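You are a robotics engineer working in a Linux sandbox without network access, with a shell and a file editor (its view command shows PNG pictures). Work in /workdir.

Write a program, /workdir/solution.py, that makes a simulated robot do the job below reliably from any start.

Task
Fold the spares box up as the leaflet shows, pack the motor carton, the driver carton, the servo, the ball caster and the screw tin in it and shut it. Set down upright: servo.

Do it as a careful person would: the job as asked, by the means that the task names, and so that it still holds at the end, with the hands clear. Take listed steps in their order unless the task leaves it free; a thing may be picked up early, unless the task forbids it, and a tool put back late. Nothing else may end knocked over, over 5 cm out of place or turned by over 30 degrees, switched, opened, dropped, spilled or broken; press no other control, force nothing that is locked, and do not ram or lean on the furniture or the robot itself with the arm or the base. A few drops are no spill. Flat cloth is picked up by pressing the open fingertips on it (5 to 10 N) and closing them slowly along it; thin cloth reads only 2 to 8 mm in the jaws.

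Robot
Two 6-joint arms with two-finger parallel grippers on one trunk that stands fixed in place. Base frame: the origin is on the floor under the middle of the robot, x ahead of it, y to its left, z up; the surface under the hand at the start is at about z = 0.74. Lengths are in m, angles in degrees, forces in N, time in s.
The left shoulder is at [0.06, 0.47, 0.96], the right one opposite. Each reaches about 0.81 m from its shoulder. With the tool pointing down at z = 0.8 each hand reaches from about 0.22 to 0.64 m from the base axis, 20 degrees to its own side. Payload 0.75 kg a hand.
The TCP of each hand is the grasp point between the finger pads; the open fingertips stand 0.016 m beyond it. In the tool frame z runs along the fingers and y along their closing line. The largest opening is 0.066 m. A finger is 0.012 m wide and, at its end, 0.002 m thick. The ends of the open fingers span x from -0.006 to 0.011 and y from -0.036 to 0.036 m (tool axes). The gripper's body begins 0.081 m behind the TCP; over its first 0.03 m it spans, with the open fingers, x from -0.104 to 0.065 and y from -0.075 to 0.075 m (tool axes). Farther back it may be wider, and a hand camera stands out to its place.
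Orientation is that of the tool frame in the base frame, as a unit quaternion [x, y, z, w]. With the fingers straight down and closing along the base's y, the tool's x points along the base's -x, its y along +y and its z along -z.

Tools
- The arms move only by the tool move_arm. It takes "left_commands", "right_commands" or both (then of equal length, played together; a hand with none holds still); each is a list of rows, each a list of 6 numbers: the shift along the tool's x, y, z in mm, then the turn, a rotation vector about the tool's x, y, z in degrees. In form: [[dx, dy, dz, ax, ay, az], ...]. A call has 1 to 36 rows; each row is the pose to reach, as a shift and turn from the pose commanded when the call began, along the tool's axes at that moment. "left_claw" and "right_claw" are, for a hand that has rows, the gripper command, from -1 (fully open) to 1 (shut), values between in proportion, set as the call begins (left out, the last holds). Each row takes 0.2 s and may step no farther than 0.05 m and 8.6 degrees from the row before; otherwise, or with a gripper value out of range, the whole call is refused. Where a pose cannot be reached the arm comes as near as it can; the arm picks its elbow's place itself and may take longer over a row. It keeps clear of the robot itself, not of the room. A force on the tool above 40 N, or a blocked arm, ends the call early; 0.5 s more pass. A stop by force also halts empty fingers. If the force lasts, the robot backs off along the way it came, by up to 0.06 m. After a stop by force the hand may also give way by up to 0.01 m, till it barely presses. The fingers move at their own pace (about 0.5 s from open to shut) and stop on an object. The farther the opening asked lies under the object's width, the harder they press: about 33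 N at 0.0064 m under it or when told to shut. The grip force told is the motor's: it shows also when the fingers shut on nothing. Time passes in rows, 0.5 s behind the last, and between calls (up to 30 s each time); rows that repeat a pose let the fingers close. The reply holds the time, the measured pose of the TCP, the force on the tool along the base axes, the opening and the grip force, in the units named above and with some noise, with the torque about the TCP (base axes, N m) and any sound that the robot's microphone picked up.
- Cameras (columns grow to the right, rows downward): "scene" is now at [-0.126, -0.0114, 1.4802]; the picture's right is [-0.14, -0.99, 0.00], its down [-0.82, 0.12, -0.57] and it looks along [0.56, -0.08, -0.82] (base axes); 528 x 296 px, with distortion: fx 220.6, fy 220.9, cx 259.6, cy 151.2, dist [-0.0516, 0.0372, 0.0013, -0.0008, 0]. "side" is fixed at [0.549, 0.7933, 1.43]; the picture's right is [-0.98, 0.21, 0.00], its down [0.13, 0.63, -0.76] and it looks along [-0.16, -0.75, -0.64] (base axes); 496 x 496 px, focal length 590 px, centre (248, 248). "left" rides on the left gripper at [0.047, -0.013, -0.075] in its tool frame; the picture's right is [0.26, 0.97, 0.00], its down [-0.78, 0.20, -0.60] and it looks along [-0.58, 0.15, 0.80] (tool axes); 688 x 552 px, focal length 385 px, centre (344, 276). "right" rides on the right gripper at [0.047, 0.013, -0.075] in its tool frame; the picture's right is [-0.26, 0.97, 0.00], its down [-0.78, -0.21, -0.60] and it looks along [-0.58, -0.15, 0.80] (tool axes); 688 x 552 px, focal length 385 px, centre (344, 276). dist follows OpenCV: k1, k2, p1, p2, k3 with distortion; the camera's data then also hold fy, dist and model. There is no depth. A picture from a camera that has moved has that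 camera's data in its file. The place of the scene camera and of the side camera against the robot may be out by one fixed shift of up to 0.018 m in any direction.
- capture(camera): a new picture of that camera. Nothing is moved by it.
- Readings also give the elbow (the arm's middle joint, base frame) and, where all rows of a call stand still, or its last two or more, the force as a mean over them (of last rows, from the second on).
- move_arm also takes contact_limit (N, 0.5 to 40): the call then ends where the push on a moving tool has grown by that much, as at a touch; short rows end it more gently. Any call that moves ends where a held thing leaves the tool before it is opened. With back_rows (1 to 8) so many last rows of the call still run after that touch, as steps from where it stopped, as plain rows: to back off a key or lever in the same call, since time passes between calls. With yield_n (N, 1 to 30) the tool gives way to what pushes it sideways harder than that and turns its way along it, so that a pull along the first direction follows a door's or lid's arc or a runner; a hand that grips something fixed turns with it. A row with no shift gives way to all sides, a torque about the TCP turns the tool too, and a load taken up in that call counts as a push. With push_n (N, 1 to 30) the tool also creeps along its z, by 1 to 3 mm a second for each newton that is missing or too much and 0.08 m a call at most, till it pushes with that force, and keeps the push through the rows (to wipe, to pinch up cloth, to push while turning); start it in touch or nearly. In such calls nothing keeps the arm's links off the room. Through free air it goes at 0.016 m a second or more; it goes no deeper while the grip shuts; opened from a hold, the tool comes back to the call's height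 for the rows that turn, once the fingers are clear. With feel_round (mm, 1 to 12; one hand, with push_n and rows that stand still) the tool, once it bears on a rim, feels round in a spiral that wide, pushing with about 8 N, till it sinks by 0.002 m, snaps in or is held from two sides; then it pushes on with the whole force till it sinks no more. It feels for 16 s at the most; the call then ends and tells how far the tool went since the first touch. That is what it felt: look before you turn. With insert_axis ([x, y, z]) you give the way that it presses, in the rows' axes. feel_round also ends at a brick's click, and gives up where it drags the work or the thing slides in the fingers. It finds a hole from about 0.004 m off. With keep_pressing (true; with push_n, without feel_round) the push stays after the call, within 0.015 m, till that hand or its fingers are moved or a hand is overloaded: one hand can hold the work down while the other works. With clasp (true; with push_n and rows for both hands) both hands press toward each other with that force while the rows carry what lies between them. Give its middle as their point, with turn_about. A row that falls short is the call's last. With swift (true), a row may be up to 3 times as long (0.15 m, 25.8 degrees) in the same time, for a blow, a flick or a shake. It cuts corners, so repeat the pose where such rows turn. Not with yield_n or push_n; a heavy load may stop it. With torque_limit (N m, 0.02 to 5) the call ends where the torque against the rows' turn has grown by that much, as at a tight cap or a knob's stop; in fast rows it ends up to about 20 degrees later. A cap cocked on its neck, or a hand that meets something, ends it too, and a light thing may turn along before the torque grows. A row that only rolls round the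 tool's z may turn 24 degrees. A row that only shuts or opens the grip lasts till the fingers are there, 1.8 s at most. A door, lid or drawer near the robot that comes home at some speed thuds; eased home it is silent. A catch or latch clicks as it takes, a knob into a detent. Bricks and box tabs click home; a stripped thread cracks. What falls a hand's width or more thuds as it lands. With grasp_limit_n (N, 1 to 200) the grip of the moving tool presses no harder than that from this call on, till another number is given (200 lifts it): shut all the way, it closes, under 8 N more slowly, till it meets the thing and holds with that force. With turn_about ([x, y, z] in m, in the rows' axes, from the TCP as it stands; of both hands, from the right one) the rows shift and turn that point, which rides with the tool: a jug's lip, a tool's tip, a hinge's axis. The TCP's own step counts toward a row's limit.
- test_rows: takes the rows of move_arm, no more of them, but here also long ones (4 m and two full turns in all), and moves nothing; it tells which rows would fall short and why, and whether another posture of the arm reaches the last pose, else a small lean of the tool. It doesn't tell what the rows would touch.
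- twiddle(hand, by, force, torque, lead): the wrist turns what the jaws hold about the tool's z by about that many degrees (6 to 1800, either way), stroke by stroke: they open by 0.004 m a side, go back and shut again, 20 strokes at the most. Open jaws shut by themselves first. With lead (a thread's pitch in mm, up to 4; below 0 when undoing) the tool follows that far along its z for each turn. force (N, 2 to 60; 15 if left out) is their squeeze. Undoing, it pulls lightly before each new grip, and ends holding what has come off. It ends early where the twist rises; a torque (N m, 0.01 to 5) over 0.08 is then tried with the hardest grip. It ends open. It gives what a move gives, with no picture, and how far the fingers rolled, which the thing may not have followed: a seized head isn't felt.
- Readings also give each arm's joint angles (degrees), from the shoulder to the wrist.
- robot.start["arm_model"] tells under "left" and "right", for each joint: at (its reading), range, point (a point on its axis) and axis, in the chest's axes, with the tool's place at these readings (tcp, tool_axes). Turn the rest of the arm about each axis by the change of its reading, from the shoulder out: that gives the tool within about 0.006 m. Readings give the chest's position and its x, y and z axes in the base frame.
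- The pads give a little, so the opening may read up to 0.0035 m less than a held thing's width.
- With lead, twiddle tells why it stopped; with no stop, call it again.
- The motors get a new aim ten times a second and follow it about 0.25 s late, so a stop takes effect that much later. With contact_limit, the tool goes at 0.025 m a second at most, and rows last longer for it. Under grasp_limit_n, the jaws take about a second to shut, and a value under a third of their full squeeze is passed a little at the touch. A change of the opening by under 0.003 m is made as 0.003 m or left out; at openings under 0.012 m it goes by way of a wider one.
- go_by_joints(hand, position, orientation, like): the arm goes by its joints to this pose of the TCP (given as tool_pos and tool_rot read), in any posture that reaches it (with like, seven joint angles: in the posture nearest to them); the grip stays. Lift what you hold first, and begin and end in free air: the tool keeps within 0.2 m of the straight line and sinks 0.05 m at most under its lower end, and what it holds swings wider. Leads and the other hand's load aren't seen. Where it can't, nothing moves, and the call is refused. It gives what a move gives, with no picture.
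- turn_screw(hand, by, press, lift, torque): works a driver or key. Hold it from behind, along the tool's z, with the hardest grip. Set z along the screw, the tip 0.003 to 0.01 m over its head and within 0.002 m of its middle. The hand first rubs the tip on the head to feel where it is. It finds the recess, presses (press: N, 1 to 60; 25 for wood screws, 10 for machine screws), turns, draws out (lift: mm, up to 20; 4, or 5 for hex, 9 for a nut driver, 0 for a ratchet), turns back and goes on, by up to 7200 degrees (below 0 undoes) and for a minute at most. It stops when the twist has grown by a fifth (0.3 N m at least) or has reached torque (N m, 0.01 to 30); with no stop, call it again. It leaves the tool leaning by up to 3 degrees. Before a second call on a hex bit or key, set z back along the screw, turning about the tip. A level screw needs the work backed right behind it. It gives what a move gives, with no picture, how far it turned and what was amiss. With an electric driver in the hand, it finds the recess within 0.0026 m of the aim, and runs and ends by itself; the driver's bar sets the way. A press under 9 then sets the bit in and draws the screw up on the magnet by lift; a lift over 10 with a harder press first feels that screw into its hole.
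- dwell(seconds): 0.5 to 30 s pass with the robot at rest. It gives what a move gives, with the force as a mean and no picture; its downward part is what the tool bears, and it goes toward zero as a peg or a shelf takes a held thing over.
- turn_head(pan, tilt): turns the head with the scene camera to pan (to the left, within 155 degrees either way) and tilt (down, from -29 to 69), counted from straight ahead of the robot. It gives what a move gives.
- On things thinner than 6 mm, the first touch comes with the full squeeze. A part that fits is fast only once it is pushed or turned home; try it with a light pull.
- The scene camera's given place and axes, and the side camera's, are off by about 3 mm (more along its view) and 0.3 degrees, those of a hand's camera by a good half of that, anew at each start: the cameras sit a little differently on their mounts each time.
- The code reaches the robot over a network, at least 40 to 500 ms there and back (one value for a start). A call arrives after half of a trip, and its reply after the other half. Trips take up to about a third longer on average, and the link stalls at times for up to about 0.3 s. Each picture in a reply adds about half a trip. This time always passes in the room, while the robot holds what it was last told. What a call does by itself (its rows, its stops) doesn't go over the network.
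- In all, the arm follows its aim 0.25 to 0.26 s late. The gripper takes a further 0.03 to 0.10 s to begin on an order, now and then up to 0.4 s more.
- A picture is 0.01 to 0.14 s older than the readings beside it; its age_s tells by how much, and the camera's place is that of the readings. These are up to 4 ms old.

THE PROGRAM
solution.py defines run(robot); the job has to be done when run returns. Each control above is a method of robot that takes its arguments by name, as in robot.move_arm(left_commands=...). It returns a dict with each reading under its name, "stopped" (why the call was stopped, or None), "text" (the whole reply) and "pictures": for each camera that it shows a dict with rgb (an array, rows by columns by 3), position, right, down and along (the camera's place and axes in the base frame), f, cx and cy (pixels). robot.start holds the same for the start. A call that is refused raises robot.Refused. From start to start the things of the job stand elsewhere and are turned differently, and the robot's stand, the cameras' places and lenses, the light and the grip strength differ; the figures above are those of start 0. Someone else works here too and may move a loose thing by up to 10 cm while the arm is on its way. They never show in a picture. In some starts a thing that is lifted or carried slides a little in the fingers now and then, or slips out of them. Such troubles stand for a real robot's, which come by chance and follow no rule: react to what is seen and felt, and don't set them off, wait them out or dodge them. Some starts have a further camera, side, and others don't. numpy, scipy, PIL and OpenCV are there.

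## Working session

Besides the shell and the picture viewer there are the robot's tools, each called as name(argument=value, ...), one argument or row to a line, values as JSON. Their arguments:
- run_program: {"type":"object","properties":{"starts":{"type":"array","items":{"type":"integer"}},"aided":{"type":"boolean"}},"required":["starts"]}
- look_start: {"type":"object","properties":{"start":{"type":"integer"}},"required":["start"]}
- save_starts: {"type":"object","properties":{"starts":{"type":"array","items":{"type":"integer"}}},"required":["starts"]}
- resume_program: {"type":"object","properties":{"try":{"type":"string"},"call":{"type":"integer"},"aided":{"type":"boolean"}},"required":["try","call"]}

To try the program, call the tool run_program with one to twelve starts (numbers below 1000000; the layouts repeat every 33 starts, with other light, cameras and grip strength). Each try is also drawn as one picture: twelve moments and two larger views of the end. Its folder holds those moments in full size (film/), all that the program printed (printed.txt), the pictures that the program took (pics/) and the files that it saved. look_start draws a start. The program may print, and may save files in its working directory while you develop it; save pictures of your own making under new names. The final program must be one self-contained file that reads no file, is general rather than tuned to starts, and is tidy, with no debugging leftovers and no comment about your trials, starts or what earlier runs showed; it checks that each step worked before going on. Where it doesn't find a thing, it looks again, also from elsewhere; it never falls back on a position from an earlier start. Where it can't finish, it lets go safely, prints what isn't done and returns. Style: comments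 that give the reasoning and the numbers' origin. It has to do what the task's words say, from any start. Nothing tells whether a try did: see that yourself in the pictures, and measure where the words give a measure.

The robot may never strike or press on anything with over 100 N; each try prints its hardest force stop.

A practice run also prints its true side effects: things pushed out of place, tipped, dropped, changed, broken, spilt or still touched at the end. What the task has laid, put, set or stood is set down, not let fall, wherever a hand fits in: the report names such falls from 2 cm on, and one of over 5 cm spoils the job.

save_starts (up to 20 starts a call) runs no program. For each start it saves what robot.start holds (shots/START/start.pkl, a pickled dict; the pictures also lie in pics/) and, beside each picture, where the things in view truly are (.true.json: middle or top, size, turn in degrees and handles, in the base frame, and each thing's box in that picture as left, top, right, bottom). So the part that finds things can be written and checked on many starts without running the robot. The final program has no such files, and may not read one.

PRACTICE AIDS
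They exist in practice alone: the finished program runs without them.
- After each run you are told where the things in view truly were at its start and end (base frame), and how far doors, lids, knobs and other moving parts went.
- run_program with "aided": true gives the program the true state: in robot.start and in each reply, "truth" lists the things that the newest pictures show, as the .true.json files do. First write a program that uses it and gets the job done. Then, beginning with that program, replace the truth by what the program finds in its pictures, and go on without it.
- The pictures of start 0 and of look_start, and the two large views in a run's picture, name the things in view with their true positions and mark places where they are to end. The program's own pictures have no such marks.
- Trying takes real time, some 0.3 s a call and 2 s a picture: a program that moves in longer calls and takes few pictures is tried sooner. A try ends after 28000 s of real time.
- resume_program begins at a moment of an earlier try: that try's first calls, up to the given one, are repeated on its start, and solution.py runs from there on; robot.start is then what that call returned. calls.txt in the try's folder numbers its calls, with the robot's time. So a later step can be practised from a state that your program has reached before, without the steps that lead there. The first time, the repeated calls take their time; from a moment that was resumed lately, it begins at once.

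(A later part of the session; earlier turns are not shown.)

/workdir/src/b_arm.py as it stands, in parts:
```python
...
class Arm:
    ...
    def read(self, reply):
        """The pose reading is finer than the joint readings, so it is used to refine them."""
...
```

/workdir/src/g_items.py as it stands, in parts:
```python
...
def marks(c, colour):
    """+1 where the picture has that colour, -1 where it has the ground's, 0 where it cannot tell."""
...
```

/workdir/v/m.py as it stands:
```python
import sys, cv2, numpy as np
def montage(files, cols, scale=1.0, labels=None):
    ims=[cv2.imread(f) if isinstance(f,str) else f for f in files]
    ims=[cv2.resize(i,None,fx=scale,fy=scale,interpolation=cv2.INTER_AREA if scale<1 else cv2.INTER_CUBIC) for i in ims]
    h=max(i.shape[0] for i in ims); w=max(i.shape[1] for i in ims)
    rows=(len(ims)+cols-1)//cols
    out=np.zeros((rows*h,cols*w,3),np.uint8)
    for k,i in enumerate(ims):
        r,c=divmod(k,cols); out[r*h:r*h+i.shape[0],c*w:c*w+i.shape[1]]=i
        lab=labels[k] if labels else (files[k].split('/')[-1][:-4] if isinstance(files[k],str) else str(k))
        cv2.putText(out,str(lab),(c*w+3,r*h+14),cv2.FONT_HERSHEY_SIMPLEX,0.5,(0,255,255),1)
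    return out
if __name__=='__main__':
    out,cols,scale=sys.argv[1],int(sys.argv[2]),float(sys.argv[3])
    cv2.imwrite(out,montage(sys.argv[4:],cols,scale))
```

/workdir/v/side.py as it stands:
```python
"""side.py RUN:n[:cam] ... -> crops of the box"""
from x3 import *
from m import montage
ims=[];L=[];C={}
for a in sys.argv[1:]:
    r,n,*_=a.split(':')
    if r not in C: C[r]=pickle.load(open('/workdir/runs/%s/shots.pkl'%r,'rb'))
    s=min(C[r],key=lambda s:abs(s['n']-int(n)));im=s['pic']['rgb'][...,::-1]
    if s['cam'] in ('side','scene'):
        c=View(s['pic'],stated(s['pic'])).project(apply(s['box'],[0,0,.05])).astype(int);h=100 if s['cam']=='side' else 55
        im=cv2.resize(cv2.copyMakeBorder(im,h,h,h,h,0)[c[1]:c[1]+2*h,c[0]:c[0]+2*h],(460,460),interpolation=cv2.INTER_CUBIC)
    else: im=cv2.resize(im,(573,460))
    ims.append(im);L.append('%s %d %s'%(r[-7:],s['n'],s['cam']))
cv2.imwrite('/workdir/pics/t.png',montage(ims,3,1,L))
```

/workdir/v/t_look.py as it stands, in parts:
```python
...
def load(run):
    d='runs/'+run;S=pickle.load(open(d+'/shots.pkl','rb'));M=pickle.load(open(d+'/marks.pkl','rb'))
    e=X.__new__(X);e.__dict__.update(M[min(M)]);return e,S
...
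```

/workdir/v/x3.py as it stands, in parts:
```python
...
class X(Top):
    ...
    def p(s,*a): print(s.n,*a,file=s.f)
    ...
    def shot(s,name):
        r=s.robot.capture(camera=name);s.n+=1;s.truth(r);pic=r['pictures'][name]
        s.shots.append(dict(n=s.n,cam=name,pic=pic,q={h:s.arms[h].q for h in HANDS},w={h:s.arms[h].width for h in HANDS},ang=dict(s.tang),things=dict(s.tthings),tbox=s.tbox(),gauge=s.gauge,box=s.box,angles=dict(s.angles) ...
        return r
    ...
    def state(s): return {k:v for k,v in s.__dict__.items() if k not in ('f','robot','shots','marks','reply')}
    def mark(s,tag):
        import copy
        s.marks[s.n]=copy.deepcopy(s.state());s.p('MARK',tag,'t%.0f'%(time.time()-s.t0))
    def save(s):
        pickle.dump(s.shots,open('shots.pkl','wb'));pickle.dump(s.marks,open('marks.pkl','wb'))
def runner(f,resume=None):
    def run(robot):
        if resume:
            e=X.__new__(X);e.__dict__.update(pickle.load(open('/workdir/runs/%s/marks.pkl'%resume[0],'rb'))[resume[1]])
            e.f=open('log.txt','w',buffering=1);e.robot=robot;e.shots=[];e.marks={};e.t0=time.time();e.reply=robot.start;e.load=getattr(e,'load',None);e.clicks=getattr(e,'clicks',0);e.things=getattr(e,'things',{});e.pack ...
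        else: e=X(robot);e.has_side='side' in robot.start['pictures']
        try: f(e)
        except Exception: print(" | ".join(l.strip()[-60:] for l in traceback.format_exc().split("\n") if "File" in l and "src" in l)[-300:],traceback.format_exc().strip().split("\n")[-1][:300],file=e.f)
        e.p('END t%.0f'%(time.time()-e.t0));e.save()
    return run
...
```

```bash
cd /workdir; python - <<'E'
def sub(f,a,b):
    s=open(f).read();assert s.count(a)==1,(f,a,s.count(a));open(f,'w').write(s.replace(a,b))
sub('v/x3.py',"        r=s.robot.capture(camera=name);s.n+=1;","        s.flush();r=s.robot.capture(camera=name);s.n+=1;")
sub('v/x3.py',"        pickle.dump(s.shots,open('shots.pkl','wb'));pickle.dump(s.marks,open('marks.pkl','wb'))","""        s.flush()
    def flush(s):
        for h in s.shots: pickle.dump({**h,'pic':{**h['pic'],'rgb':cv2.imencode('.png',h['pic']['rgb'],[cv2.IMWRITE_PNG_COMPRESSION,1])[1]}},open('shots.pk','ab'))
        s.shots.clear()
def frames(f):
    f=open(f,'rb')
    while f.peek(1): yield pickle.load(f)
def load_shots(run,keep=lambda h:True):
    import os;d='/workdir/runs/'+run
    if os.path.exists(d+'/shots.pkl'): return [h for h in pickle.load(open(d+'/shots.pkl','rb')) if keep(h)]
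    return [{**h,'pic':{**h['pic'],'rgb':cv2.imdecode(h['pic']['rgb'],1)}} for h in frames(d+'/shots.pk') if keep(h)]
def load_marks(run):
    import os;d='/workdir/runs/'+run
    return pickle.load(open(d+'/marks.pkl','rb')) if os.path.exists(d+'/marks.pkl') else dict(frames(d+'/marks.pk'))""")
sub('v/x3.py',"        import copy\n        s.marks[s.n]=copy.deepcopy(s.state());","        pickle.dump((s.n,s.state()),open('marks.pk','ab'));")
sub('v/x3.py',"pickle.load(open('/workdir/runs/%s/marks.pkl'%resume[0],'rb'))[resume[1]]","load_marks(resume[0])[resume[1]]")
sub('v/x3.py',"e.p('END t%.0f'%(time.time()-e.t0))","e.p('END t%.0f cpu%.0f'%(time.time()-e.t0,time.process_time()))")
sub('v/side.py',"    if r not in C: C[r]=pickle.load(open('/workdir/runs/%s/shots.pkl'%r,'rb'))\n    s=min(C[r],","    s=min(load_shots(r,lambda h:abs(h['n']-int(n))<12),")
E
cat v/t_look.py; cat > solution.py <<'E'
import sys; sys.path.insert(0,'/workdir/v')
from x3 import *
run=runner(whole)
E
python -c "import solution"; rm -rf runs/00* runs/01* runs/02* runs/03*/shots.pkl
```

```text
"""replay looks: python v/t_look.py RUN n1 n2 ... (n = call number of the look's scene picture); no n: all, no picture"""
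from x3 import *
from m import montage
def load(run):
    d='runs/'+run;S=pickle.load(open(d+'/shots.pkl','rb'));M=pickle.load(open(d+'/marks.pkl','rb'))
    e=X.__new__(X);e.__dict__.update(M[min(M)]);return e,S
def draw(v,pic,box,ang,k=2):
    im=cv2.resize(pic['rgb'][...,::-1],None,fx=k,fy=k,interpolation=cv2.INTER_CUBIC)
    for P in faces(box,ang)[1::2]: cv2.polylines(im,[np.round(((v.project(P)+.5)*k-.5)*8).astype(np.int32)],True,(0,0,255),1,cv2.LINE_AA,3)
    return im
if __name__=='__main__':
    e,S=load(sys.argv[1]);ns=list(map(int,sys.argv[2:]));ims=[]
    for i,s in enumerate(S):
        if 'ranges' not in s or (ns and s['n'] not in ns): continue
        ss=([S[i-1]] if s['hand'] else [])+[s]
        V_=[View(x['pic'],x['camera'].copy(),*([(0.0005,0.02*DEG)] if x['cam']=='scene' else [])) for x in ss]
        e.box,e.angles=s['box'],dict(s['angles']);t=time.time();B,A=e.track(V_,s['ranges'])
        d=inv(s['gauge']@s['tbox'])@B
        print(s['n'],'err(%.1f %.1f %.1f)'%(*d[:2,3]*1000,rotvec(d)[2]/DEG),' '.join('%s=%.0f>%.0f/%.0f'%(nm(k),s['angles'][k],v,s['ang'].get(k,-99)) for k,v in A.items() if k in s['ranges'] or abs(v-s['ang'].get(k,v))>2.5),'t%.1f'%(time.time()-t))
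        if ns:
            for v,x in zip(V_,ss):
                if x['cam']=='scene':
                    im=draw(v,x['pic'],B,A,4);c=(v.project(apply(B,[0,.05,0]))*4).astype(int);ims.append(im[max(c[1]-276,0):c[1]+276,max(c[0]-344,0):c[0]+344])
                else: ims.append(draw(v,x['pic'],B,A,1))
    if ns: cv2.imwrite('pics/t.png',montage(ims,2,1))
```

run_program(
  starts=[99,100,101,102,103,104,105,106,107,108,109,110],
  aided=true,
)

```text
start 99: the program ran to its end; ended at 1526 s after 819 calls; force stops 0; side effects: none; picture: runs/058_start99/film.png
truly, at the start (base frame, m): spares box middle [0.387, 0.093, 0.741], turned -21.0 degrees; motor carton middle [0.637, -0.116, 0.755], turned 4.0 degrees; spares box inside top [0.388, 0.095, 0.743], turned -21.0 degrees; driver carton middle [0.627, -0.183, 0.749], turned 158.0 degrees; servo middle [0.398, -0.131, 0.755], turned -71.0 degrees; ball caster middle [0.308, -0.104, 0.751], turned -174.0 degrees; screw tin middle [0.315, -0.173, 0.75], turned 165.0 degrees; spares box left side middle [0.28, 0.133, 0.741], turned to 0.0 degrees (shut 90.0, open 0.0); red plug middle [0.331, -0.28, 0.746], turned -90.0 degrees; spares box back wall middle [0.422, 0.186, 0.741], turned to -0.0 degrees (shut 90.0, open 0.0); red lead middle [0.455, -0.282, 0.743]; spares box left back ear middle [0.315, 0.225, 0.741], turned to 0.0 degrees (shut 90.0, open 0.0); orange plug middle [0.331, -0.325, 0.746], turned -90.0 degrees; spares box front wall middle [0.352, 0.0, 0.741], turned to -0.0 degrees (shut 90.0, open 0.0); spares box left front ear middle [0.245, 0.038, 0.741], turned to -0.0 degrees (shut 90.0, open 0.0); spares box inner wall middle [0.334, -0.048, 0.741], turned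 to 0.0 degrees (shut 90.0, open 0.0)
truly, at the end (base frame, m): green plug middle [0.331, -0.415, 0.746], turned -90.0 degrees; yellow plug middle [0.331, -0.37, 0.746], turned -90.0 degrees; green lead middle [0.455, -0.417, 0.743]; orange plug middle [0.331, -0.325, 0.746], turned -90.0 degrees; yellow lead middle [0.455, -0.372, 0.743]; orange lead middle [0.455, -0.327, 0.743]; red plug middle [0.331, -0.28, 0.746], turned -90.0 degrees; red lead middle [0.455, -0.282, 0.743]; green plug middle [0.579, -0.415, 0.746], turned -90.0 degrees; yellow plug middle [0.579, -0.37, 0.746], turned -90.0 degrees; orange t-shirt middle [0.533, 0.74, 0.77], its own corners (two of the hem, then the upper outer ends) [[0.456, 0.76, 0.742], [0.522, 0.711, 0.745], [0.521, 0.654, 0.741], [0.478, 0.829, 0.741]], the middle of its top edge [0.632, 0.715, 0.749], 18% lying open; orange plug middle [0.579, -0.325, 0.746], turned -90.0 degrees; red plug middle [0.579, -0.28, 0.746], turned -90.0 degrees
truly, parts that move: spares box left side turns from 90 (shut) to 0 (open) degrees: 0 at the start, -0.1 to 130.2 on the way, 88.7 at the end; spares box back wall turns from 90 (shut) to 0 (open) degrees: -0 at the start, -3.1 to 90.6 on the way, 86.9 at the end; spares box left back ear turns from 90 (shut) to 0 (open) degrees: 0 at the start, 0 to 142.2 on the way, 89.3 at the end; spares box front wall turns from 90 (shut) to 0 (open) degrees: -0 at the start, -0.6 to 90.9 on the way, 89.4 at the end; spares box left front ear turns from 90 (shut) to 0 (open) degrees: -0 at the start, -1.4 to 141.4 on the way, 89.6 at the end; spares box inner wall turns from 90 (shut) to 0 (open) degrees: 0 at the start, 0 to 109.6 on the way, 99 at the end; spares box wall top turns from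 90 (shut) to 0 (open) degrees: -0 at the start, -0.1 to 96.9 on the way, 80 at the end; spares box right front ear turns from 90 (shut) to 0 (open) degrees: -0 at the start, -1 to 141.9 on the way, 89.6 at the end
beginning the step anew: the box has been moved

start 100: the program ran to its end; ended at 1613 s after 819 calls; force stops 0; side effects: none; picture: runs/058_start100/film.png
truly, at the start (base frame, m): spares box middle [0.421, 0.02, 0.741], turned -11.0 degrees; motor carton middle [0.689, -0.227, 0.755], turned 96.0 degrees; spares box inside top [0.422, 0.022, 0.743], turned -11.0 degrees; driver carton middle [0.583, -0.258, 0.749], turned -175.0 degrees; servo middle [0.5, -0.241, 0.755], turned -101.0 degrees; ball caster middle [0.375, -0.223, 0.751], turned -18.0 degrees; screw tin middle [0.277, -0.206, 0.75], turned 168.0 degrees; spares box left side middle [0.309, 0.042, 0.741], turned to 0.0 degrees (shut 90.0, open 0.0); spares box left back ear middle [0.329, 0.139, 0.741], turned to 0.0 degrees (shut 90.0, open 0.0); spares box back wall middle [0.44, 0.118, 0.741], turned to -0.0 degrees (shut 90.0, open 0.0); spares box left front ear middle [0.29, -0.058, 0.741], turned to -0.0 degrees (shut 90.0, open 0.0); red plug middle [0.331, -0.38, 0.746], turned -90.0 degrees; spares box front wall middle [0.402, -0.077, 0.741], turned to -0.0 degrees (shut 90.0, open 0.0); spares box inner wall middle [0.393, -0.128, 0.741], turned to 0.0 degrees (shut 90.0, open 0.0); spares box wall top middle [0.398, -0.103, 0.741], turned to -0.0 degrees (shut 90.0, open 0.0); spares box left lid wing middle [0.357, 0.233, 0.741], turned to 0.0 degrees (shut 90.0, open 0.0)
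truly, at the end (base frame, m): green plug middle [0.331, -0.515, 0.746], turned -90.0 degrees; yellow plug middle [0.331, -0.47, 0.746], turned -90.0 degrees; orange plug middle [0.331, -0.425, 0.746], turned -90.0 degrees; red plug middle [0.331, -0.38, 0.746], turned -90.0 degrees; green lead middle [0.455, -0.517, 0.743]; yellow lead middle [0.455, -0.472, 0.743]; orange lead middle [0.455, -0.427, 0.743]; red lead middle [0.455, -0.382, 0.743]; orange t-shirt middle [0.533, 0.64, 0.77], its own corners (two of the hem, then the upper outer ends) [[0.456, 0.66, 0.742], [0.522, 0.611, 0.745], [0.521, 0.554, 0.741], [0.478, 0.729, 0.741]], the middle of its top edge [0.632, 0.615, 0.749], 18% lying open; green plug middle [0.579, -0.515, 0.746], turned -90.0 degrees; yellow plug middle [0.579, -0.47, 0.746], turned -90.0 degrees; orange plug middle [0.579, -0.425, 0.746], turned -90.0 degrees; red plug middle [0.579, -0.38, 0.746], turned -90.0 degrees
truly, parts that move: spares box left side turns from 90 (shut) to 0 (open) degrees: 0 at the start, -0.1 to 131 on the way, 89.1 at the end; spares box left back ear turns from 90 (shut) to 0 (open) degrees: 0 at the start, 0 to 142 on the way, 89.5 at the end; spares box back wall turns from 90 (shut) to 0 (open) degrees: -0 at the start, -2.2 to 90.6 on the way, 87.2 at the end; spares box left front ear turns from 90 (shut) to 0 (open) degrees: -0 at the start, -1.4 to 140.4 on the way, 89.6 at the end; spares box front wall turns from 90 (shut) to 0 (open) degrees: -0 at the start, -2.8 to 91.1 on the way, 89.4 at the end; spares box inner wall turns from 90 (shut) to 0 (open) degrees: 0 at the start, -0.1 to 108.8 on the way, 98.6 at the end; spares box wall top turns from 90 (shut) to 0 (open) degrees: -0 at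 the start, -0.1 to 97.2 on the way, 80.3 at the end; spares box left lid wing turns from 90 (shut) to 0 (open) degrees: 0 at the start, -0.3 to 144.2 on the way, 87.5 at the end
beginning the step anew: the motor carton has been moved
beginning the step anew: the motor carton has been moved

start 101: the program ran to its end; ended at 1756 s after 886 calls; force stops 2, the hardest at 41 N; side effects: none; picture: runs/058_start101/film.png
truly, at the start (base frame, m): spares box middle [0.472, 0.051, 0.741], turned 7.0 degrees; motor carton middle [0.592, -0.204, 0.755], turned 101.0 degrees; spares box inside top [0.471, 0.053, 0.743], turned 7.0 degrees; driver carton middle [0.698, -0.168, 0.749], turned -162.0 degrees; servo middle [0.515, -0.178, 0.755], turned -170.0 degrees; ball caster middle [0.365, -0.178, 0.751], turned -113.0 degrees; screw tin middle [0.309, -0.072, 0.75], turned -150.0 degrees; red lead middle [0.455, -0.282, 0.743]; red plug middle [0.331, -0.28, 0.746], turned -90.0 degrees; orange lead middle [0.455, -0.327, 0.743]; orange plug middle [0.331, -0.325, 0.746], turned -90.0 degrees; yellow lead middle [0.455, -0.372, 0.743]; spares box inner wall middle [0.49, -0.098, 0.741], turned to 0.0 degrees (shut 90.0, open 0.0); red plug middle [0.579, -0.28, 0.746], turned -90.0 degrees; yellow plug middle [0.331, -0.37, 0.746], turned -90.0 degrees; spares box wall top middle [0.487, -0.073, 0.741], turned to -0.0 degrees (shut 90.0, open 0.0)
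truly, at the end (base frame, m): spares box middle [0.361, 0.002, 0.741], turned 0.0 degrees; motor carton middle [0.411, 0.001, 0.758], turned 90.0 degrees; spares box inside top [0.361, 0.003, 0.743], turned 0.0 degrees; driver carton middle [0.317, -0.027, 0.752], turned -92.0 degrees; servo middle [0.369, -0.024, 0.758], turned -90.0 degrees; ball caster middle [0.367, 0.035, 0.754], turned -126.0 degrees; screw tin middle [0.316, 0.034, 0.753], turned -157.0 degrees; spares box lid flap middle [0.361, 0.047, 0.922], turned to 45.5 degrees (shut 90.0, open 0.0); spares box lid middle [0.361, 0.085, 0.846], turned to 54.5 degrees (shut 90.0, open 0.0); spares box left lid wing middle [0.273, 0.068, 0.843], turned to 86.0 degrees (shut 90.0, open 0.0); spares box right lid wing middle [0.449, 0.067, 0.843], turned to 87.0 degrees (shut 90.0, open 0.0); green plug middle [0.331, -0.415, 0.746], turned -90.0 degrees; spares box back wall middle [0.361, 0.092, 0.76], turned to 52.6 degrees (shut 90.0, open 0.0); yellow plug middle [0.331, -0.37, 0.746], turned -90.0 degrees; green lead middle [0.455, -0.417, 0.743]; orange plug middle [0.331, -0.325, 0.746], turned -90.0 degrees
truly, parts that move: spares box inner wall turns from 90 (shut) to 0 (open) degrees: 0 at the start, 0 to 110.3 on the way, 90.4 at the end; spares box wall top turns from 90 (shut) to 0 (open) degrees: -0 at the start, -0.2 to 97.2 on the way, 88.7 at the end; spares box lid flap turns from 90 (shut) to 0 (open) degrees: 0 at the start, -14.7 to 107.8 on the way, 45.5 at the end; spares box back wall turns from 90 (shut) to 0 (open) degrees: -0 at the start, -3.4 to 90.6 on the way, 52.6 at the end; spares box lid turns from 90 (shut) to 0 (open) degrees: 0 at the start, -4.6 to 89.9 on the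 way, 54.5 at the end; spares box left lid wing turns from 90 (shut) to 0 (open) degrees: 0 at the start, -0.6 to 143.9 on the way, 86 at the end; spares box left back ear turns from 90 (shut) to 0 (open) degrees: 0 at the start, 0 to 142 on the way, 86.3 at the end; spares box right lid wing turns from 90 (shut) to 0 (open) degrees: 0 at the start, 0 to 145.5 on the way, 87 at the end
beginning the step anew: the box has been moved
beginning the step anew: the driver carton is not between the fingers
beginning the step anew: stopped in row 6 (right hand): the force on the tool passed its limit at 41 N (the readings are from after the stop); the commanded pose is now the measured one
beginning the step anew: stopped in row 4 (right hand): the force on the tool passed its limit at 40 N (the readings are from after the stop); the commanded pose is now the measured one
beginning the step anew: the box does not look as it should
beginning the step anew: the box does not look as it should
beginning the step anew: the box does not look as it should
beginning the step anew: the box does not look as it should

start 102: the program ran to its end; ended at 1633 s after 835 calls; force stops 7, the hardest at 52 N; side effects: spares lid is still touched; picture: runs/058_start102/film.png
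truly, at the start (base frame, m): spares box middle [0.398, 0.08, 0.741], turned 22.0 degrees; motor carton middle [0.649, -0.155, 0.755], turned 26.0 degrees; spares box inside top [0.397, 0.082, 0.743], turned 22.0 degrees; driver carton middle [0.488, -0.167, 0.749], turned 162.0 degrees; servo middle [0.308, -0.098, 0.755], turned -99.0 degrees; ball caster middle [0.373, -0.154, 0.751], turned -132.0 degrees; screw tin middle [0.305, -0.167, 0.75], turned -6.0 degrees; red lead middle [0.455, -0.282, 0.743]; red plug middle [0.331, -0.28, 0.746], turned -90.0 degrees; orange lead middle [0.455, -0.327, 0.743]; orange plug middle [0.331, -0.325, 0.746], turned -90.0 degrees; yellow lead middle [0.455, -0.372, 0.743]; yellow plug middle [0.331, -0.37, 0.746], turned -90.0 degrees; green lead middle [0.455, -0.417, 0.743]; red plug middle [0.579, -0.28, 0.746], turned -90.0 degrees; green plug middle [0.331, -0.415, 0.746], turned -90.0 degrees
truly, at the end (base frame, m): spares box middle [0.368, 0.0, 0.741], turned -1.0 degrees; driver carton middle [0.319, -0.021, 0.752], turned -92.0 degrees; spares box lid flap middle [0.367, -0.064, 0.803], turned to 87.9 degrees (shut 90.0, open 0.0); spares box wall top middle [0.367, -0.074, 0.786], turned to 94.8 degrees (shut 90.0, open 0.0); spares box inner wall middle [0.367, -0.07, 0.764], turned to 84.3 degrees (shut 90.0, open 0.0); spares box front wall middle [0.367, -0.077, 0.764], turned to 89.3 degrees (shut 90.0, open 0.0); spares box lid middle [0.368, 0.01, 0.804], turned to 80.3 degrees (shut 90.0, open 0.0); spares box right lid wing middle [0.456, 0.002, 0.788], turned to 87.5 degrees (shut 90.0, open 0.0); spares box right side middle [0.46, -0.002, 0.764], turned to 89.7 degrees (shut 90.0, open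 0.0); spares box left lid wing middle [0.28, 0.005, 0.788], turned to 87.5 degrees (shut 90.0, open 0.0); spares box left side middle [0.276, 0.002, 0.764], turned to 89.7 degrees (shut 90.0, open 0.0); spares box back wall middle [0.369, 0.078, 0.764], turned to 85.7 degrees (shut 90.0, open 0.0); red plug middle [0.331, -0.28, 0.746], turned -90.0 degrees; red lead middle [0.455, -0.282, 0.743]; orange plug middle [0.331, -0.325, 0.746], turned -90.0 degrees; orange lead middle [0.455, -0.327, 0.743]
truly, parts that move: spares box lid flap turns from 90 (shut) to 0 (open) degrees: -0 at the start, -16.2 to 104.7 on the way, 87.9 at the end; spares box right lid wing turns from 90 (shut) to 0 (open) degrees: 0 at the start, 0 to 142.7 on the way, 87.5 at the end; spares box back wall turns from 90 (shut) to 0 (open) degrees: -0 at the start, -5.3 to 90.6 on the way, 85.7 at the end; spares box lid turns from 90 (shut) to 0 (open) degrees: 0 at the start, -3.3 to 85.3 on the way, 80.3 at the end; spares box right back ear turns from 90 (shut) to 0 (open) degrees: 0 at the start, 0 to 141.6 on the way, 89.2 at the end; spares box left back ear turns from 90 (shut) to 0 (open) degrees: 0 at the start, 0 to 142 on the way, 89.2 at the end; spares box left lid wing turns from 90 (shut) to 0 (open) degrees: 0 at the start, -0.4 to 146.5 on the way, 87.5 at the end; spares box right side turns from 90 (shut) to 0 (open) degrees: 0 at the start, -0.1 to 131.6 on the way, 89.7 at the end
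beginning the step anew: stopped in row 6 (right hand): the force on the tool passed its limit at 52 N (the readings are from after the stop); the commanded pose is now the measured one
beginning the step anew: stopped in row 6 (right hand): the force on the tool passed its limit at 45 N (the readings are from after the stop); the commanded pose is now the measured one
beginning the step anew: stopped in row 6 (right hand): the force on the tool passed its limit at 44 N (the readings are from after the stop); the commanded pose is now the measured one
beginning the step anew: stopped in row 6 (right hand): the force on the tool passed its limit at 44 N (the readings are from after the stop); the commanded pose is now the measured one
beginning the step anew: stopped in row 6 (right hand): the force on the tool passed its limit at 50 N (the readings are from after the stop); the commanded pose is now the measured one
beginning the step anew: stopped in row 6 (right hand): the force on the tool passed its limit at 45 N (the readings are from after the stop); the commanded pose is now the measured one
beginning the step anew: stopped in row 6 (right hand): the force on the tool passed its limit at 43 N (the readings are from after the stop); the commanded pose is now the measured one

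start 103: the program ran to its end; ended at 1627 s after 825 calls; force stops 0; side effects: none; picture: runs/058_start103/film.png
truly, at the start (base frame, m): spares box middle [0.455, 0.121, 0.741], turned -3.0 degrees; motor carton middle [0.686, -0.187, 0.755], turned -177.0 degrees; spares box inside top [0.455, 0.123, 0.743], turned -3.0 degrees; driver carton middle [0.459, -0.131, 0.749], turned -146.0 degrees; servo middle [0.539, -0.195, 0.755], turned 156.0 degrees; ball caster middle [0.307, -0.09, 0.751], turned -121.0 degrees; screw tin middle [0.303, -0.192, 0.75], turned 107.0 degrees; spares box left side middle [0.341, 0.128, 0.741], turned to 0.0 degrees (shut 90.0, open 0.0); red plug middle [0.331, -0.28, 0.746], turned -90.0 degrees; spares box left front ear middle [0.335, 0.026, 0.741], turned to -0.0 degrees (shut 90.0, open 0.0); red lead middle [0.455, -0.282, 0.743]; orange plug middle [0.331, -0.325, 0.746], turned -90.0 degrees; spares box left back ear middle [0.347, 0.227, 0.741], turned to 0.0 degrees (shut 90.0, open 0.0); spares box front wall middle [0.449, 0.022, 0.741], turned to -0.0 degrees (shut 90.0, open 0.0); orange lead middle [0.455, -0.327, 0.743]; spares box wall top middle [0.447, -0.004, 0.741], turned to -0.0 degrees (shut 90.0, open 0.0)
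truly, at the end (base frame, m): green plug middle [0.331, -0.415, 0.746], turned -90.0 degrees; yellow plug middle [0.331, -0.37, 0.746], turned -90.0 degrees; green lead middle [0.455, -0.417, 0.743]; orange plug middle [0.331, -0.325, 0.746], turned -90.0 degrees; yellow lead middle [0.455, -0.372, 0.743]; orange lead middle [0.455, -0.327, 0.743]; red plug middle [0.331, -0.28, 0.746], turned -90.0 degrees; red lead middle [0.455, -0.282, 0.743]; green plug middle [0.579, -0.415, 0.746], turned -90.0 degrees; yellow plug middle [0.579, -0.37, 0.746], turned -90.0 degrees; orange t-shirt middle [0.533, 0.74, 0.77], its own corners (two of the hem, then the upper outer ends) [[0.456, 0.76, 0.742], [0.522, 0.711, 0.745], [0.521, 0.654, 0.741], [0.478, 0.829, 0.741]], the middle of its top edge [0.632, 0.715, 0.749], 18% lying open; orange plug middle [0.579, -0.325, 0.746], turned -90.0 degrees; red plug middle [0.579, -0.28, 0.746], turned -90.0 degrees
truly, parts that move: spares box left side turns from 90 (shut) to 0 (open) degrees: 0 at the start, -0.1 to 131.2 on the way, 89.2 at the end; spares box left front ear turns from 90 (shut) to 0 (open) degrees: -0 at the start, -1.4 to 140.5 on the way, 89.6 at the end; spares box left back ear turns from 90 (shut) to 0 (open) degrees: 0 at the start, 0 to 141.9 on the way, 89.5 at the end; spares box front wall turns from 90 (shut) to 0 (open) degrees: -0 at the start, -0.7 to 91.4 on the way, 89.4 at the end; spares box wall top turns from 90 (shut) to 0 (open) degrees: -0 at the start, -0.2 to 96.9 on the way, 81.3 at the end; spares box inner wall turns from 90 (shut) to 0 (open) degrees: 0 at the start, 0 to 108.3 on the way, 97.7 at the end; spares box lid flap turns from 90 (shut) to 0 (open) degrees: 0 at the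 start, -14.6 to 104.1 on the way, 86.2 at the end; spares box left lid wing turns from 90 (shut) to 0 (open) degrees: 0 at the start, -0.3 to 144.8 on the way, 87.5 at the end
beginning the step anew: the motor carton has been moved
beginning the step anew: the motor carton has been moved

start 104: the program ran to its end; ended at 1166 s after 600 calls; force stops 0; side effects: none; picture: runs/058_start104/film.png
truly, at the start (base frame, m): spares box middle [0.438, 0.201, 0.741], turned -5.0 degrees; motor carton middle [0.546, -0.03, 0.755], turned -141.0 degrees; spares box inside top [0.438, 0.203, 0.743], turned -5.0 degrees; driver carton middle [0.542, -0.123, 0.749], turned 169.0 degrees; servo middle [0.29, -0.106, 0.755], turned -46.0 degrees; ball caster middle [0.398, -0.022, 0.751], turned 10.0 degrees; screw tin middle [0.466, -0.104, 0.75], turned 69.0 degrees; red plug middle [0.331, -0.23, 0.746], turned -90.0 degrees; orange plug middle [0.331, -0.275, 0.746], turned -90.0 degrees; red lead middle [0.455, -0.232, 0.743]; yellow plug middle [0.331, -0.32, 0.746], turned -90.0 degrees; orange lead middle [0.455, -0.277, 0.743]; spares box left side middle [0.324, 0.211, 0.741], turned to 0.0 degrees (shut 90.0, open 0.0); spares box inner wall middle [0.425, 0.051, 0.741], turned to 0.0 degrees (shut 90.0, open 0.0); spares box left front ear middle [0.316, 0.109, 0.741], turned to -0.0 degrees (shut 90.0, open 0.0); green plug middle [0.331, -0.365, 0.746], turned -90.0 degrees
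truly, at the end (base frame, m): spares box middle [0.385, 0.164, 0.741], turned -7.0 degrees; motor carton middle [0.649, -0.157, 0.755], turned -152.0 degrees; spares box inside top [0.386, 0.166, 0.743], turned -7.0 degrees; driver carton middle [0.552, -0.169, 0.749], turned -147.0 degrees; servo middle [0.299, -0.159, 0.755], turned -127.0 degrees; ball caster middle [0.395, -0.155, 0.751], turned 18.0 degrees; screw tin middle [0.463, -0.152, 0.75], turned 77.0 degrees; spares box left lid wing middle [0.306, 0.372, 0.742], turned to 0.3 degrees (shut 90.0, open 0.0); spares box left back ear middle [0.32, 0.248, 0.771], turned to 84.4 degrees (shut 90.0, open 0.0); spares box lid middle [0.409, 0.356, 0.742], turned to -0.1 degrees (shut 90.0, open 0.0); spares box lid flap middle [0.42, 0.445, 0.742], turned to 0.1 degrees (shut 90.0, open 0.0); green plug middle [0.331, -0.365, 0.746], turned -90.0 degrees; spares box back wall middle [0.397, 0.263, 0.742], turned to 0.1 degrees (shut 90.0, open 0.0); yellow plug middle [0.331, -0.32, 0.746], turned -90.0 degrees; spares box right back ear middle [0.468, 0.232, 0.77], turned to 80.4 degrees (shut 90.0, open 0.0); green lead middle [0.455, -0.367, 0.743]
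truly, parts that move: spares box left side turns from 90 (shut) to 0 (open) degrees: 0 at the start, -0.1 to 119.5 on the way, 70.8 at the end; spares box inner wall turns from 90 (shut) to 0 (open) degrees: 0 at the start, 0 to 1.4 on the way, 1.3 at the end; spares box left front ear turns from 90 (shut) to 0 (open) degrees: -0 at the start, -4.7 to 1.3 on the way, -0.2 at the end; spares box left lid wing turns from 90 (shut) to 0 (open) degrees: 0 at the start, 0 to 0.4 on the way, 0.3 at the end; spares box lid flap turns from 90 (shut) to 0 (open) degrees: 0 at the start, 0 to 0.1 on the way, 0.1 at the end; spares box lid turns from 90 (shut) to 0 (open) degrees: 0 at the start, -0.9 to 2.9 on the way, -0.1 at the end; spares box left back ear turns from 90 (shut) to 0 (open) degrees: 0 at the start, 0 to 141.4 on the way, 84.4 at the end; spares box back wall turns from 90 (shut) to 0 (open) degrees: -0 at the start, -3.7 to 1 on the way, 0.1 at the end
beginning the step anew: the fingers do not get down beside the motor carton

start 105: the program ran to its end; ended at 1110 s after 649 calls; force stops 0; side effects: none; picture: runs/058_start105/film.png
truly, at the start (base frame, m): spares box middle [0.413, 0.133, 0.741], turned 13.0 degrees; motor carton middle [0.441, -0.143, 0.755], turned 36.0 degrees; spares box inside top [0.413, 0.135, 0.743], turned 13.0 degrees; driver carton middle [0.605, -0.154, 0.749], turned -109.0 degrees; servo middle [0.315, -0.12, 0.755], turned 102.0 degrees; ball caster middle [0.696, -0.17, 0.751], turned -106.0 degrees; screw tin middle [0.295, -0.199, 0.75], turned 86.0 degrees; spares box left side middle [0.302, 0.108, 0.741], turned to 0.0 degrees (shut 90.0, open 0.0); spares box left front ear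 middle [0.325, 0.009, 0.741], turned to -0.0 degrees (shut 90.0, open 0.0); spares box front wall middle [0.435, 0.037, 0.741], turned to -0.0 degrees (shut 90.0, open 0.0); spares box left back ear middle [0.28, 0.204, 0.741], turned to 0.0 degrees (shut 90.0, open 0.0); spares box wall top middle [0.441, 0.011, 0.741], turned to -0.0 degrees (shut 90.0, open 0.0); red plug middle [0.331, -0.28, 0.746], turned -90.0 degrees; spares box back wall middle [0.391, 0.23, 0.741], turned to -0.0 degrees (shut 90.0, open 0.0); spares box inner wall middle [0.447, -0.013, 0.741], turned to 0.0 degrees (shut 90.0, open 0.0); red lead middle [0.455, -0.282, 0.743]
truly, at the end (base frame, m): spares box middle [0.394, 0.076, 0.742], turned 0.0 degrees; motor carton middle [0.441, -0.143, 0.755], turned 36.0 degrees; spares box inside top [0.394, 0.078, 0.743], turned 0.0 degrees; driver carton middle [0.605, -0.154, 0.749], turned -109.0 degrees; servo middle [0.378, -0.2, 0.755], turned 40.0 degrees; ball caster middle [0.696, -0.17, 0.751], turned -106.0 degrees; screw tin middle [0.295, -0.199, 0.75], turned 86.0 degrees; spares box lid flap middle [0.394, 0.359, 0.742], turned to 0.0 degrees (shut 90.0, open 0.0); spares box lid middle [0.394, 0.27, 0.742], turned to -0.0 degrees (shut 90.0, open 0.0); green plug middle [0.331, -0.415, 0.746], turned -90.0 degrees; spares box left lid wing middle [0.29, 0.273, 0.742], turned to 1.0 degrees (shut 90.0, open 0.0); spares box left back ear middle [0.327, 0.153, 0.764], turned to 82.2 degrees (shut 90.0, open 0.0); yellow plug middle [0.331, -0.37, 0.746], turned -90.0 degrees; spares box back wall middle [0.394, 0.176, 0.742], turned to -0.0 degrees (shut 90.0, open 0.0); green lead middle [0.455, -0.417, 0.743]; spares box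 right lid wing middle [0.498, 0.272, 0.742], turned to 0.6 degrees (shut 90.0, open 0.0)
truly, parts that move: spares box left side turns from 90 (shut) to 0 (open) degrees: 0 at the start, -0.1 to 131.5 on the way, 88.8 at the end; spares box left front ear turns from 90 (shut) to 0 (open) degrees: -0 at the start, -0.7 to 141 on the way, 89.6 at the end; spares box front wall turns from 90 (shut) to 0 (open) degrees: -0 at the start, -1.8 to 91.3 on the way, 89.4 at the end; spares box left back ear turns from 90 (shut) to 0 (open) degrees: 0 at the start, 0 to 142.1 on the way, 82.2 at the end; spares box wall top turns from 90 (shut) to 0 (open) degrees: -0 at the start, -0.1 to 96.7 on the way, 83.3 at the end; spares box back wall turns from 90 (shut) to 0 (open) degrees: -0 at the start, -2.1 to 1.9 on the way, -0 at the end; spares box inner wall turns from 90 (shut) to 0 (open) degrees: 0 at the start, 0 to 110.1 on the way, 95.8 at the end; spares box lid flap turns from 90 (shut) to 0 (open) degrees: 0 at the start, 0 to 0 on the way, 0 at the end

start 106: the program ran to its end; ended at 1496 s after 796 calls; force stops 0; side effects: none; picture: runs/058_start106/film.png
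truly, at the start (base frame, m): spares box middle [0.404, 0.131, 0.741], turned -7.0 degrees; motor carton middle [0.582, -0.123, 0.755], turned -108.0 degrees; spares box inside top [0.404, 0.133, 0.743], turned -7.0 degrees; driver carton middle [0.51, -0.134, 0.749], turned 0.0 degrees; servo middle [0.43, -0.105, 0.755], turned -163.0 degrees; ball caster middle [0.282, -0.039, 0.751], turned -5.0 degrees; screw tin middle [0.331, -0.101, 0.75], turned -19.0 degrees; spares box left side middle [0.29, 0.145, 0.741], turned to 0.0 degrees (shut 90.0, open 0.0); spares box left front ear middle [0.279, 0.044, 0.741], turned to -0.0 degrees (shut 90.0, open 0.0); spares box left back ear middle [0.302, 0.243, 0.741], turned to 0.0 degrees (shut 90.0, open 0.0); red plug middle [0.331, -0.23, 0.746], turned -90.0 degrees; spares box front wall middle [0.392, 0.033, 0.741], turned to -0.0 degrees (shut 90.0, open 0.0); spares box back wall middle [0.415, 0.23, 0.741], turned to -0.0 degrees (shut 90.0, open 0.0); spares box wall top middle [0.389, 0.007, 0.741], turned to -0.0 degrees (shut 90.0, open 0.0); orange plug middle [0.331, -0.275, 0.746], turned -90.0 degrees; spares box inner wall middle [0.386, -0.018, 0.741], turned to -0.0 degrees (shut 90.0, open 0.0)
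truly, at the end (base frame, m): green plug middle [0.331, -0.365, 0.746], turned -90.0 degrees; yellow plug middle [0.331, -0.32, 0.746], turned -90.0 degrees; green lead middle [0.455, -0.367, 0.743]; yellow lead middle [0.455, -0.322, 0.743]; orange plug middle [0.331, -0.275, 0.746], turned -90.0 degrees; orange lead middle [0.455, -0.277, 0.743]; red plug middle [0.331, -0.23, 0.746], turned -90.0 degrees; green plug middle [0.579, -0.365, 0.746], turned -90.0 degrees; red lead middle [0.455, -0.232, 0.743]; yellow plug middle [0.579, -0.32, 0.746], turned -90.0 degrees; orange plug middle [0.579, -0.275, 0.746], turned -90.0 degrees; orange t-shirt middle [0.533, 0.79, 0.77], its own corners (two of the hem, then the upper outer ends) [[0.456, 0.81, 0.742], [0.522, 0.761, 0.745], [0.521, 0.704, 0.741], [0.478, 0.879, 0.741]], the middle of its top edge [0.632, 0.765, 0.749], 18% lying open
truly, parts that move: spares box left side turns from 90 (shut) to 0 (open) degrees: 0 at the start, -0.1 to 133.1 on the way, 89.3 at the end; spares box left front ear turns from 90 (shut) to 0 (open) degrees: -0 at the start, -1.6 to 142.2 on the way, 89.6 at the end; spares box left back ear turns from 90 (shut) to 0 (open) degrees: 0 at the start, 0 to 142.5 on the way, 89.5 at the end; spares box front wall turns from 90 (shut) to 0 (open) degrees: -0 at the start, -0.4 to 91.1 on the way, 89.4 at the end; spares box back wall turns from 90 (shut) to 0 (open) degrees: -0 at the start, -2.9 to 90.6 on the way, 87.3 at the end; spares box wall top turns from 90 (shut) to 0 (open) degrees: -0 at the start, -0.1 to 97.2 on the way, 81 at the end; spares box inner wall turns from 90 (shut) to 0 (open) degrees: -0 at the start, -0 to 110 on the way, 98 at the end; spares box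 lid flap turns from 90 (shut) to 0 (open) degrees: 0 at the start, -12.5 to 105.1 on the way, 85.9 at the end
beginning the step anew: the flap is not between the fingers

start 107: the program ran to its end; ended at 1760 s after 953 calls; force stops 0; side effects: none; picture: runs/058_start107/film.png
truly, at the start (base frame, m): spares box middle [0.459, 0.132, 0.741], turned -3.0 degrees; motor carton middle [0.62, -0.093, 0.755], turned -68.0 degrees; spares box inside top [0.459, 0.134, 0.743], turned -3.0 degrees; driver carton middle [0.505, -0.132, 0.749], turned -92.0 degrees; servo middle [0.292, -0.09, 0.755], turned -82.0 degrees; ball caster middle [0.434, -0.139, 0.751], turned -166.0 degrees; screw tin middle [0.272, 0.035, 0.75], turned 59.0 degrees; spares box left side middle [0.345, 0.138, 0.741], turned to 0.0 degrees (shut 90.0, open 0.0); spares box left back ear middle [0.35, 0.237, 0.741], turned to 0.0 degrees (shut 90.0, open 0.0); red plug middle [0.331, -0.23, 0.746], turned -90.0 degrees; spares box back wall middle [0.464, 0.231, 0.741], turned to -0.0 degrees (shut 90.0, open 0.0); orange plug middle [0.331, -0.275, 0.746], turned -90.0 degrees; red lead middle [0.455, -0.232, 0.743]; spares box left front ear middle [0.34, 0.036, 0.741], turned to -0.0 degrees (shut 90.0, open 0.0); orange lead middle [0.455, -0.277, 0.743]; spares box front wall middle [0.454, 0.033, 0.741], turned to -0.0 degrees (shut 90.0, open 0.0)
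truly, at the end (base frame, m): green plug middle [0.331, -0.365, 0.746], turned -90.0 degrees; yellow plug middle [0.331, -0.32, 0.746], turned -90.0 degrees; green lead middle [0.455, -0.367, 0.743]; yellow lead middle [0.455, -0.322, 0.743]; orange plug middle [0.331, -0.275, 0.746], turned -90.0 degrees; orange lead middle [0.455, -0.277, 0.743]; red plug middle [0.331, -0.23, 0.746], turned -90.0 degrees; green plug middle [0.579, -0.365, 0.746], turned -90.0 degrees; red lead middle [0.455, -0.232, 0.743]; yellow plug middle [0.579, -0.32, 0.746], turned -90.0 degrees; orange t-shirt middle [0.533, 0.79, 0.77], its own corners (two of the hem, then the upper outer ends) [[0.456, 0.81, 0.742], [0.522, 0.761, 0.745], [0.521, 0.704, 0.741], [0.478, 0.879, 0.741]], the middle of its top edge [0.632, 0.765, 0.749], 18% lying open; orange plug middle [0.579, -0.275, 0.746], turned -90.0 degrees
truly, parts that move: spares box left side turns from 90 (shut) to 0 (open) degrees: 0 at the start, -0.1 to 131.4 on the way, 89.1 at the end; spares box left back ear turns from 90 (shut) to 0 (open) degrees: 0 at the start, 0 to 142.4 on the way, 90.7 at the end; spares box back wall turns from 90 (shut) to 0 (open) degrees: -0 at the start, -2.1 to 90.6 on the way, 88.1 at the end; spares box left front ear turns from 90 (shut) to 0 (open) degrees: -0 at the start, -1.7 to 140.9 on the way, 89.6 at the end; spares box front wall turns from 90 (shut) to 0 (open) degrees: -0 at the start, -1 to 91.3 on the way, 89.5 at the end; spares box inner wall turns from 90 (shut) to 0 (open) degrees: 0 at the start, 0 to 110.9 on the way, 100.2 at the end; spares box lid flap turns from 90 (shut) to 0 (open) degrees: 0 at the start, -16.5 to 105.3 on the way, 87.5 at the end; spares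 box left lid wing turns from 90 (shut) to 0 (open) degrees: 0 at the start, 0 to 146.9 on the way, 87.6 at the end
beginning the step anew: the servo is not where it was
beginning the step anew: the box has been moved

start 108: the program ran to its end; ended at 1518 s after 851 calls; force stops 0; side effects: none; picture: runs/058_start108/film.png
truly, at the start (base frame, m): spares box middle [0.405, 0.204, 0.741], turned -1.0 degrees; motor carton middle [0.575, -0.116, 0.755], turned -162.0 degrees; spares box inside top [0.405, 0.205, 0.743], turned -1.0 degrees; driver carton middle [0.545, -0.037, 0.749], turned 162.0 degrees; servo middle [0.459, -0.108, 0.755], turned -75.0 degrees; ball caster middle [0.407, -0.014, 0.751], turned -108.0 degrees; screw tin middle [0.311, -0.057, 0.75], turned -21.0 degrees; spares box front wall middle [0.404, 0.104, 0.741], turned to -0.0 degrees (shut 90.0, open 0.0); spares box wall top middle [0.403, 0.078, 0.741], turned to -0.0 degrees (shut 90.0, open 0.0); spares box left side middle [0.29, 0.205, 0.741], turned to 0.0 degrees (shut 90.0, open 0.0); spares box left front ear middle [0.29, 0.103, 0.741], turned to -0.0 degrees (shut 90.0, open 0.0); spares box inner wall middle [0.403, 0.053, 0.741], turned to 0.0 degrees (shut 90.0, open 0.0); spares box back wall middle [0.405, 0.303, 0.741], turned to -0.0 degrees (shut 90.0, open 0.0); spares box right side middle [0.519, 0.203, 0.741], turned to 0.0 degrees (shut 90.0, open 0.0); spares box right front ear middle [0.518, 0.101, 0.741], turned to -0.0 degrees (shut 90.0, open 0.0); spares box left back ear middle [0.292, 0.303, 0.741], turned to 0.0 degrees (shut 90.0, open 0.0)
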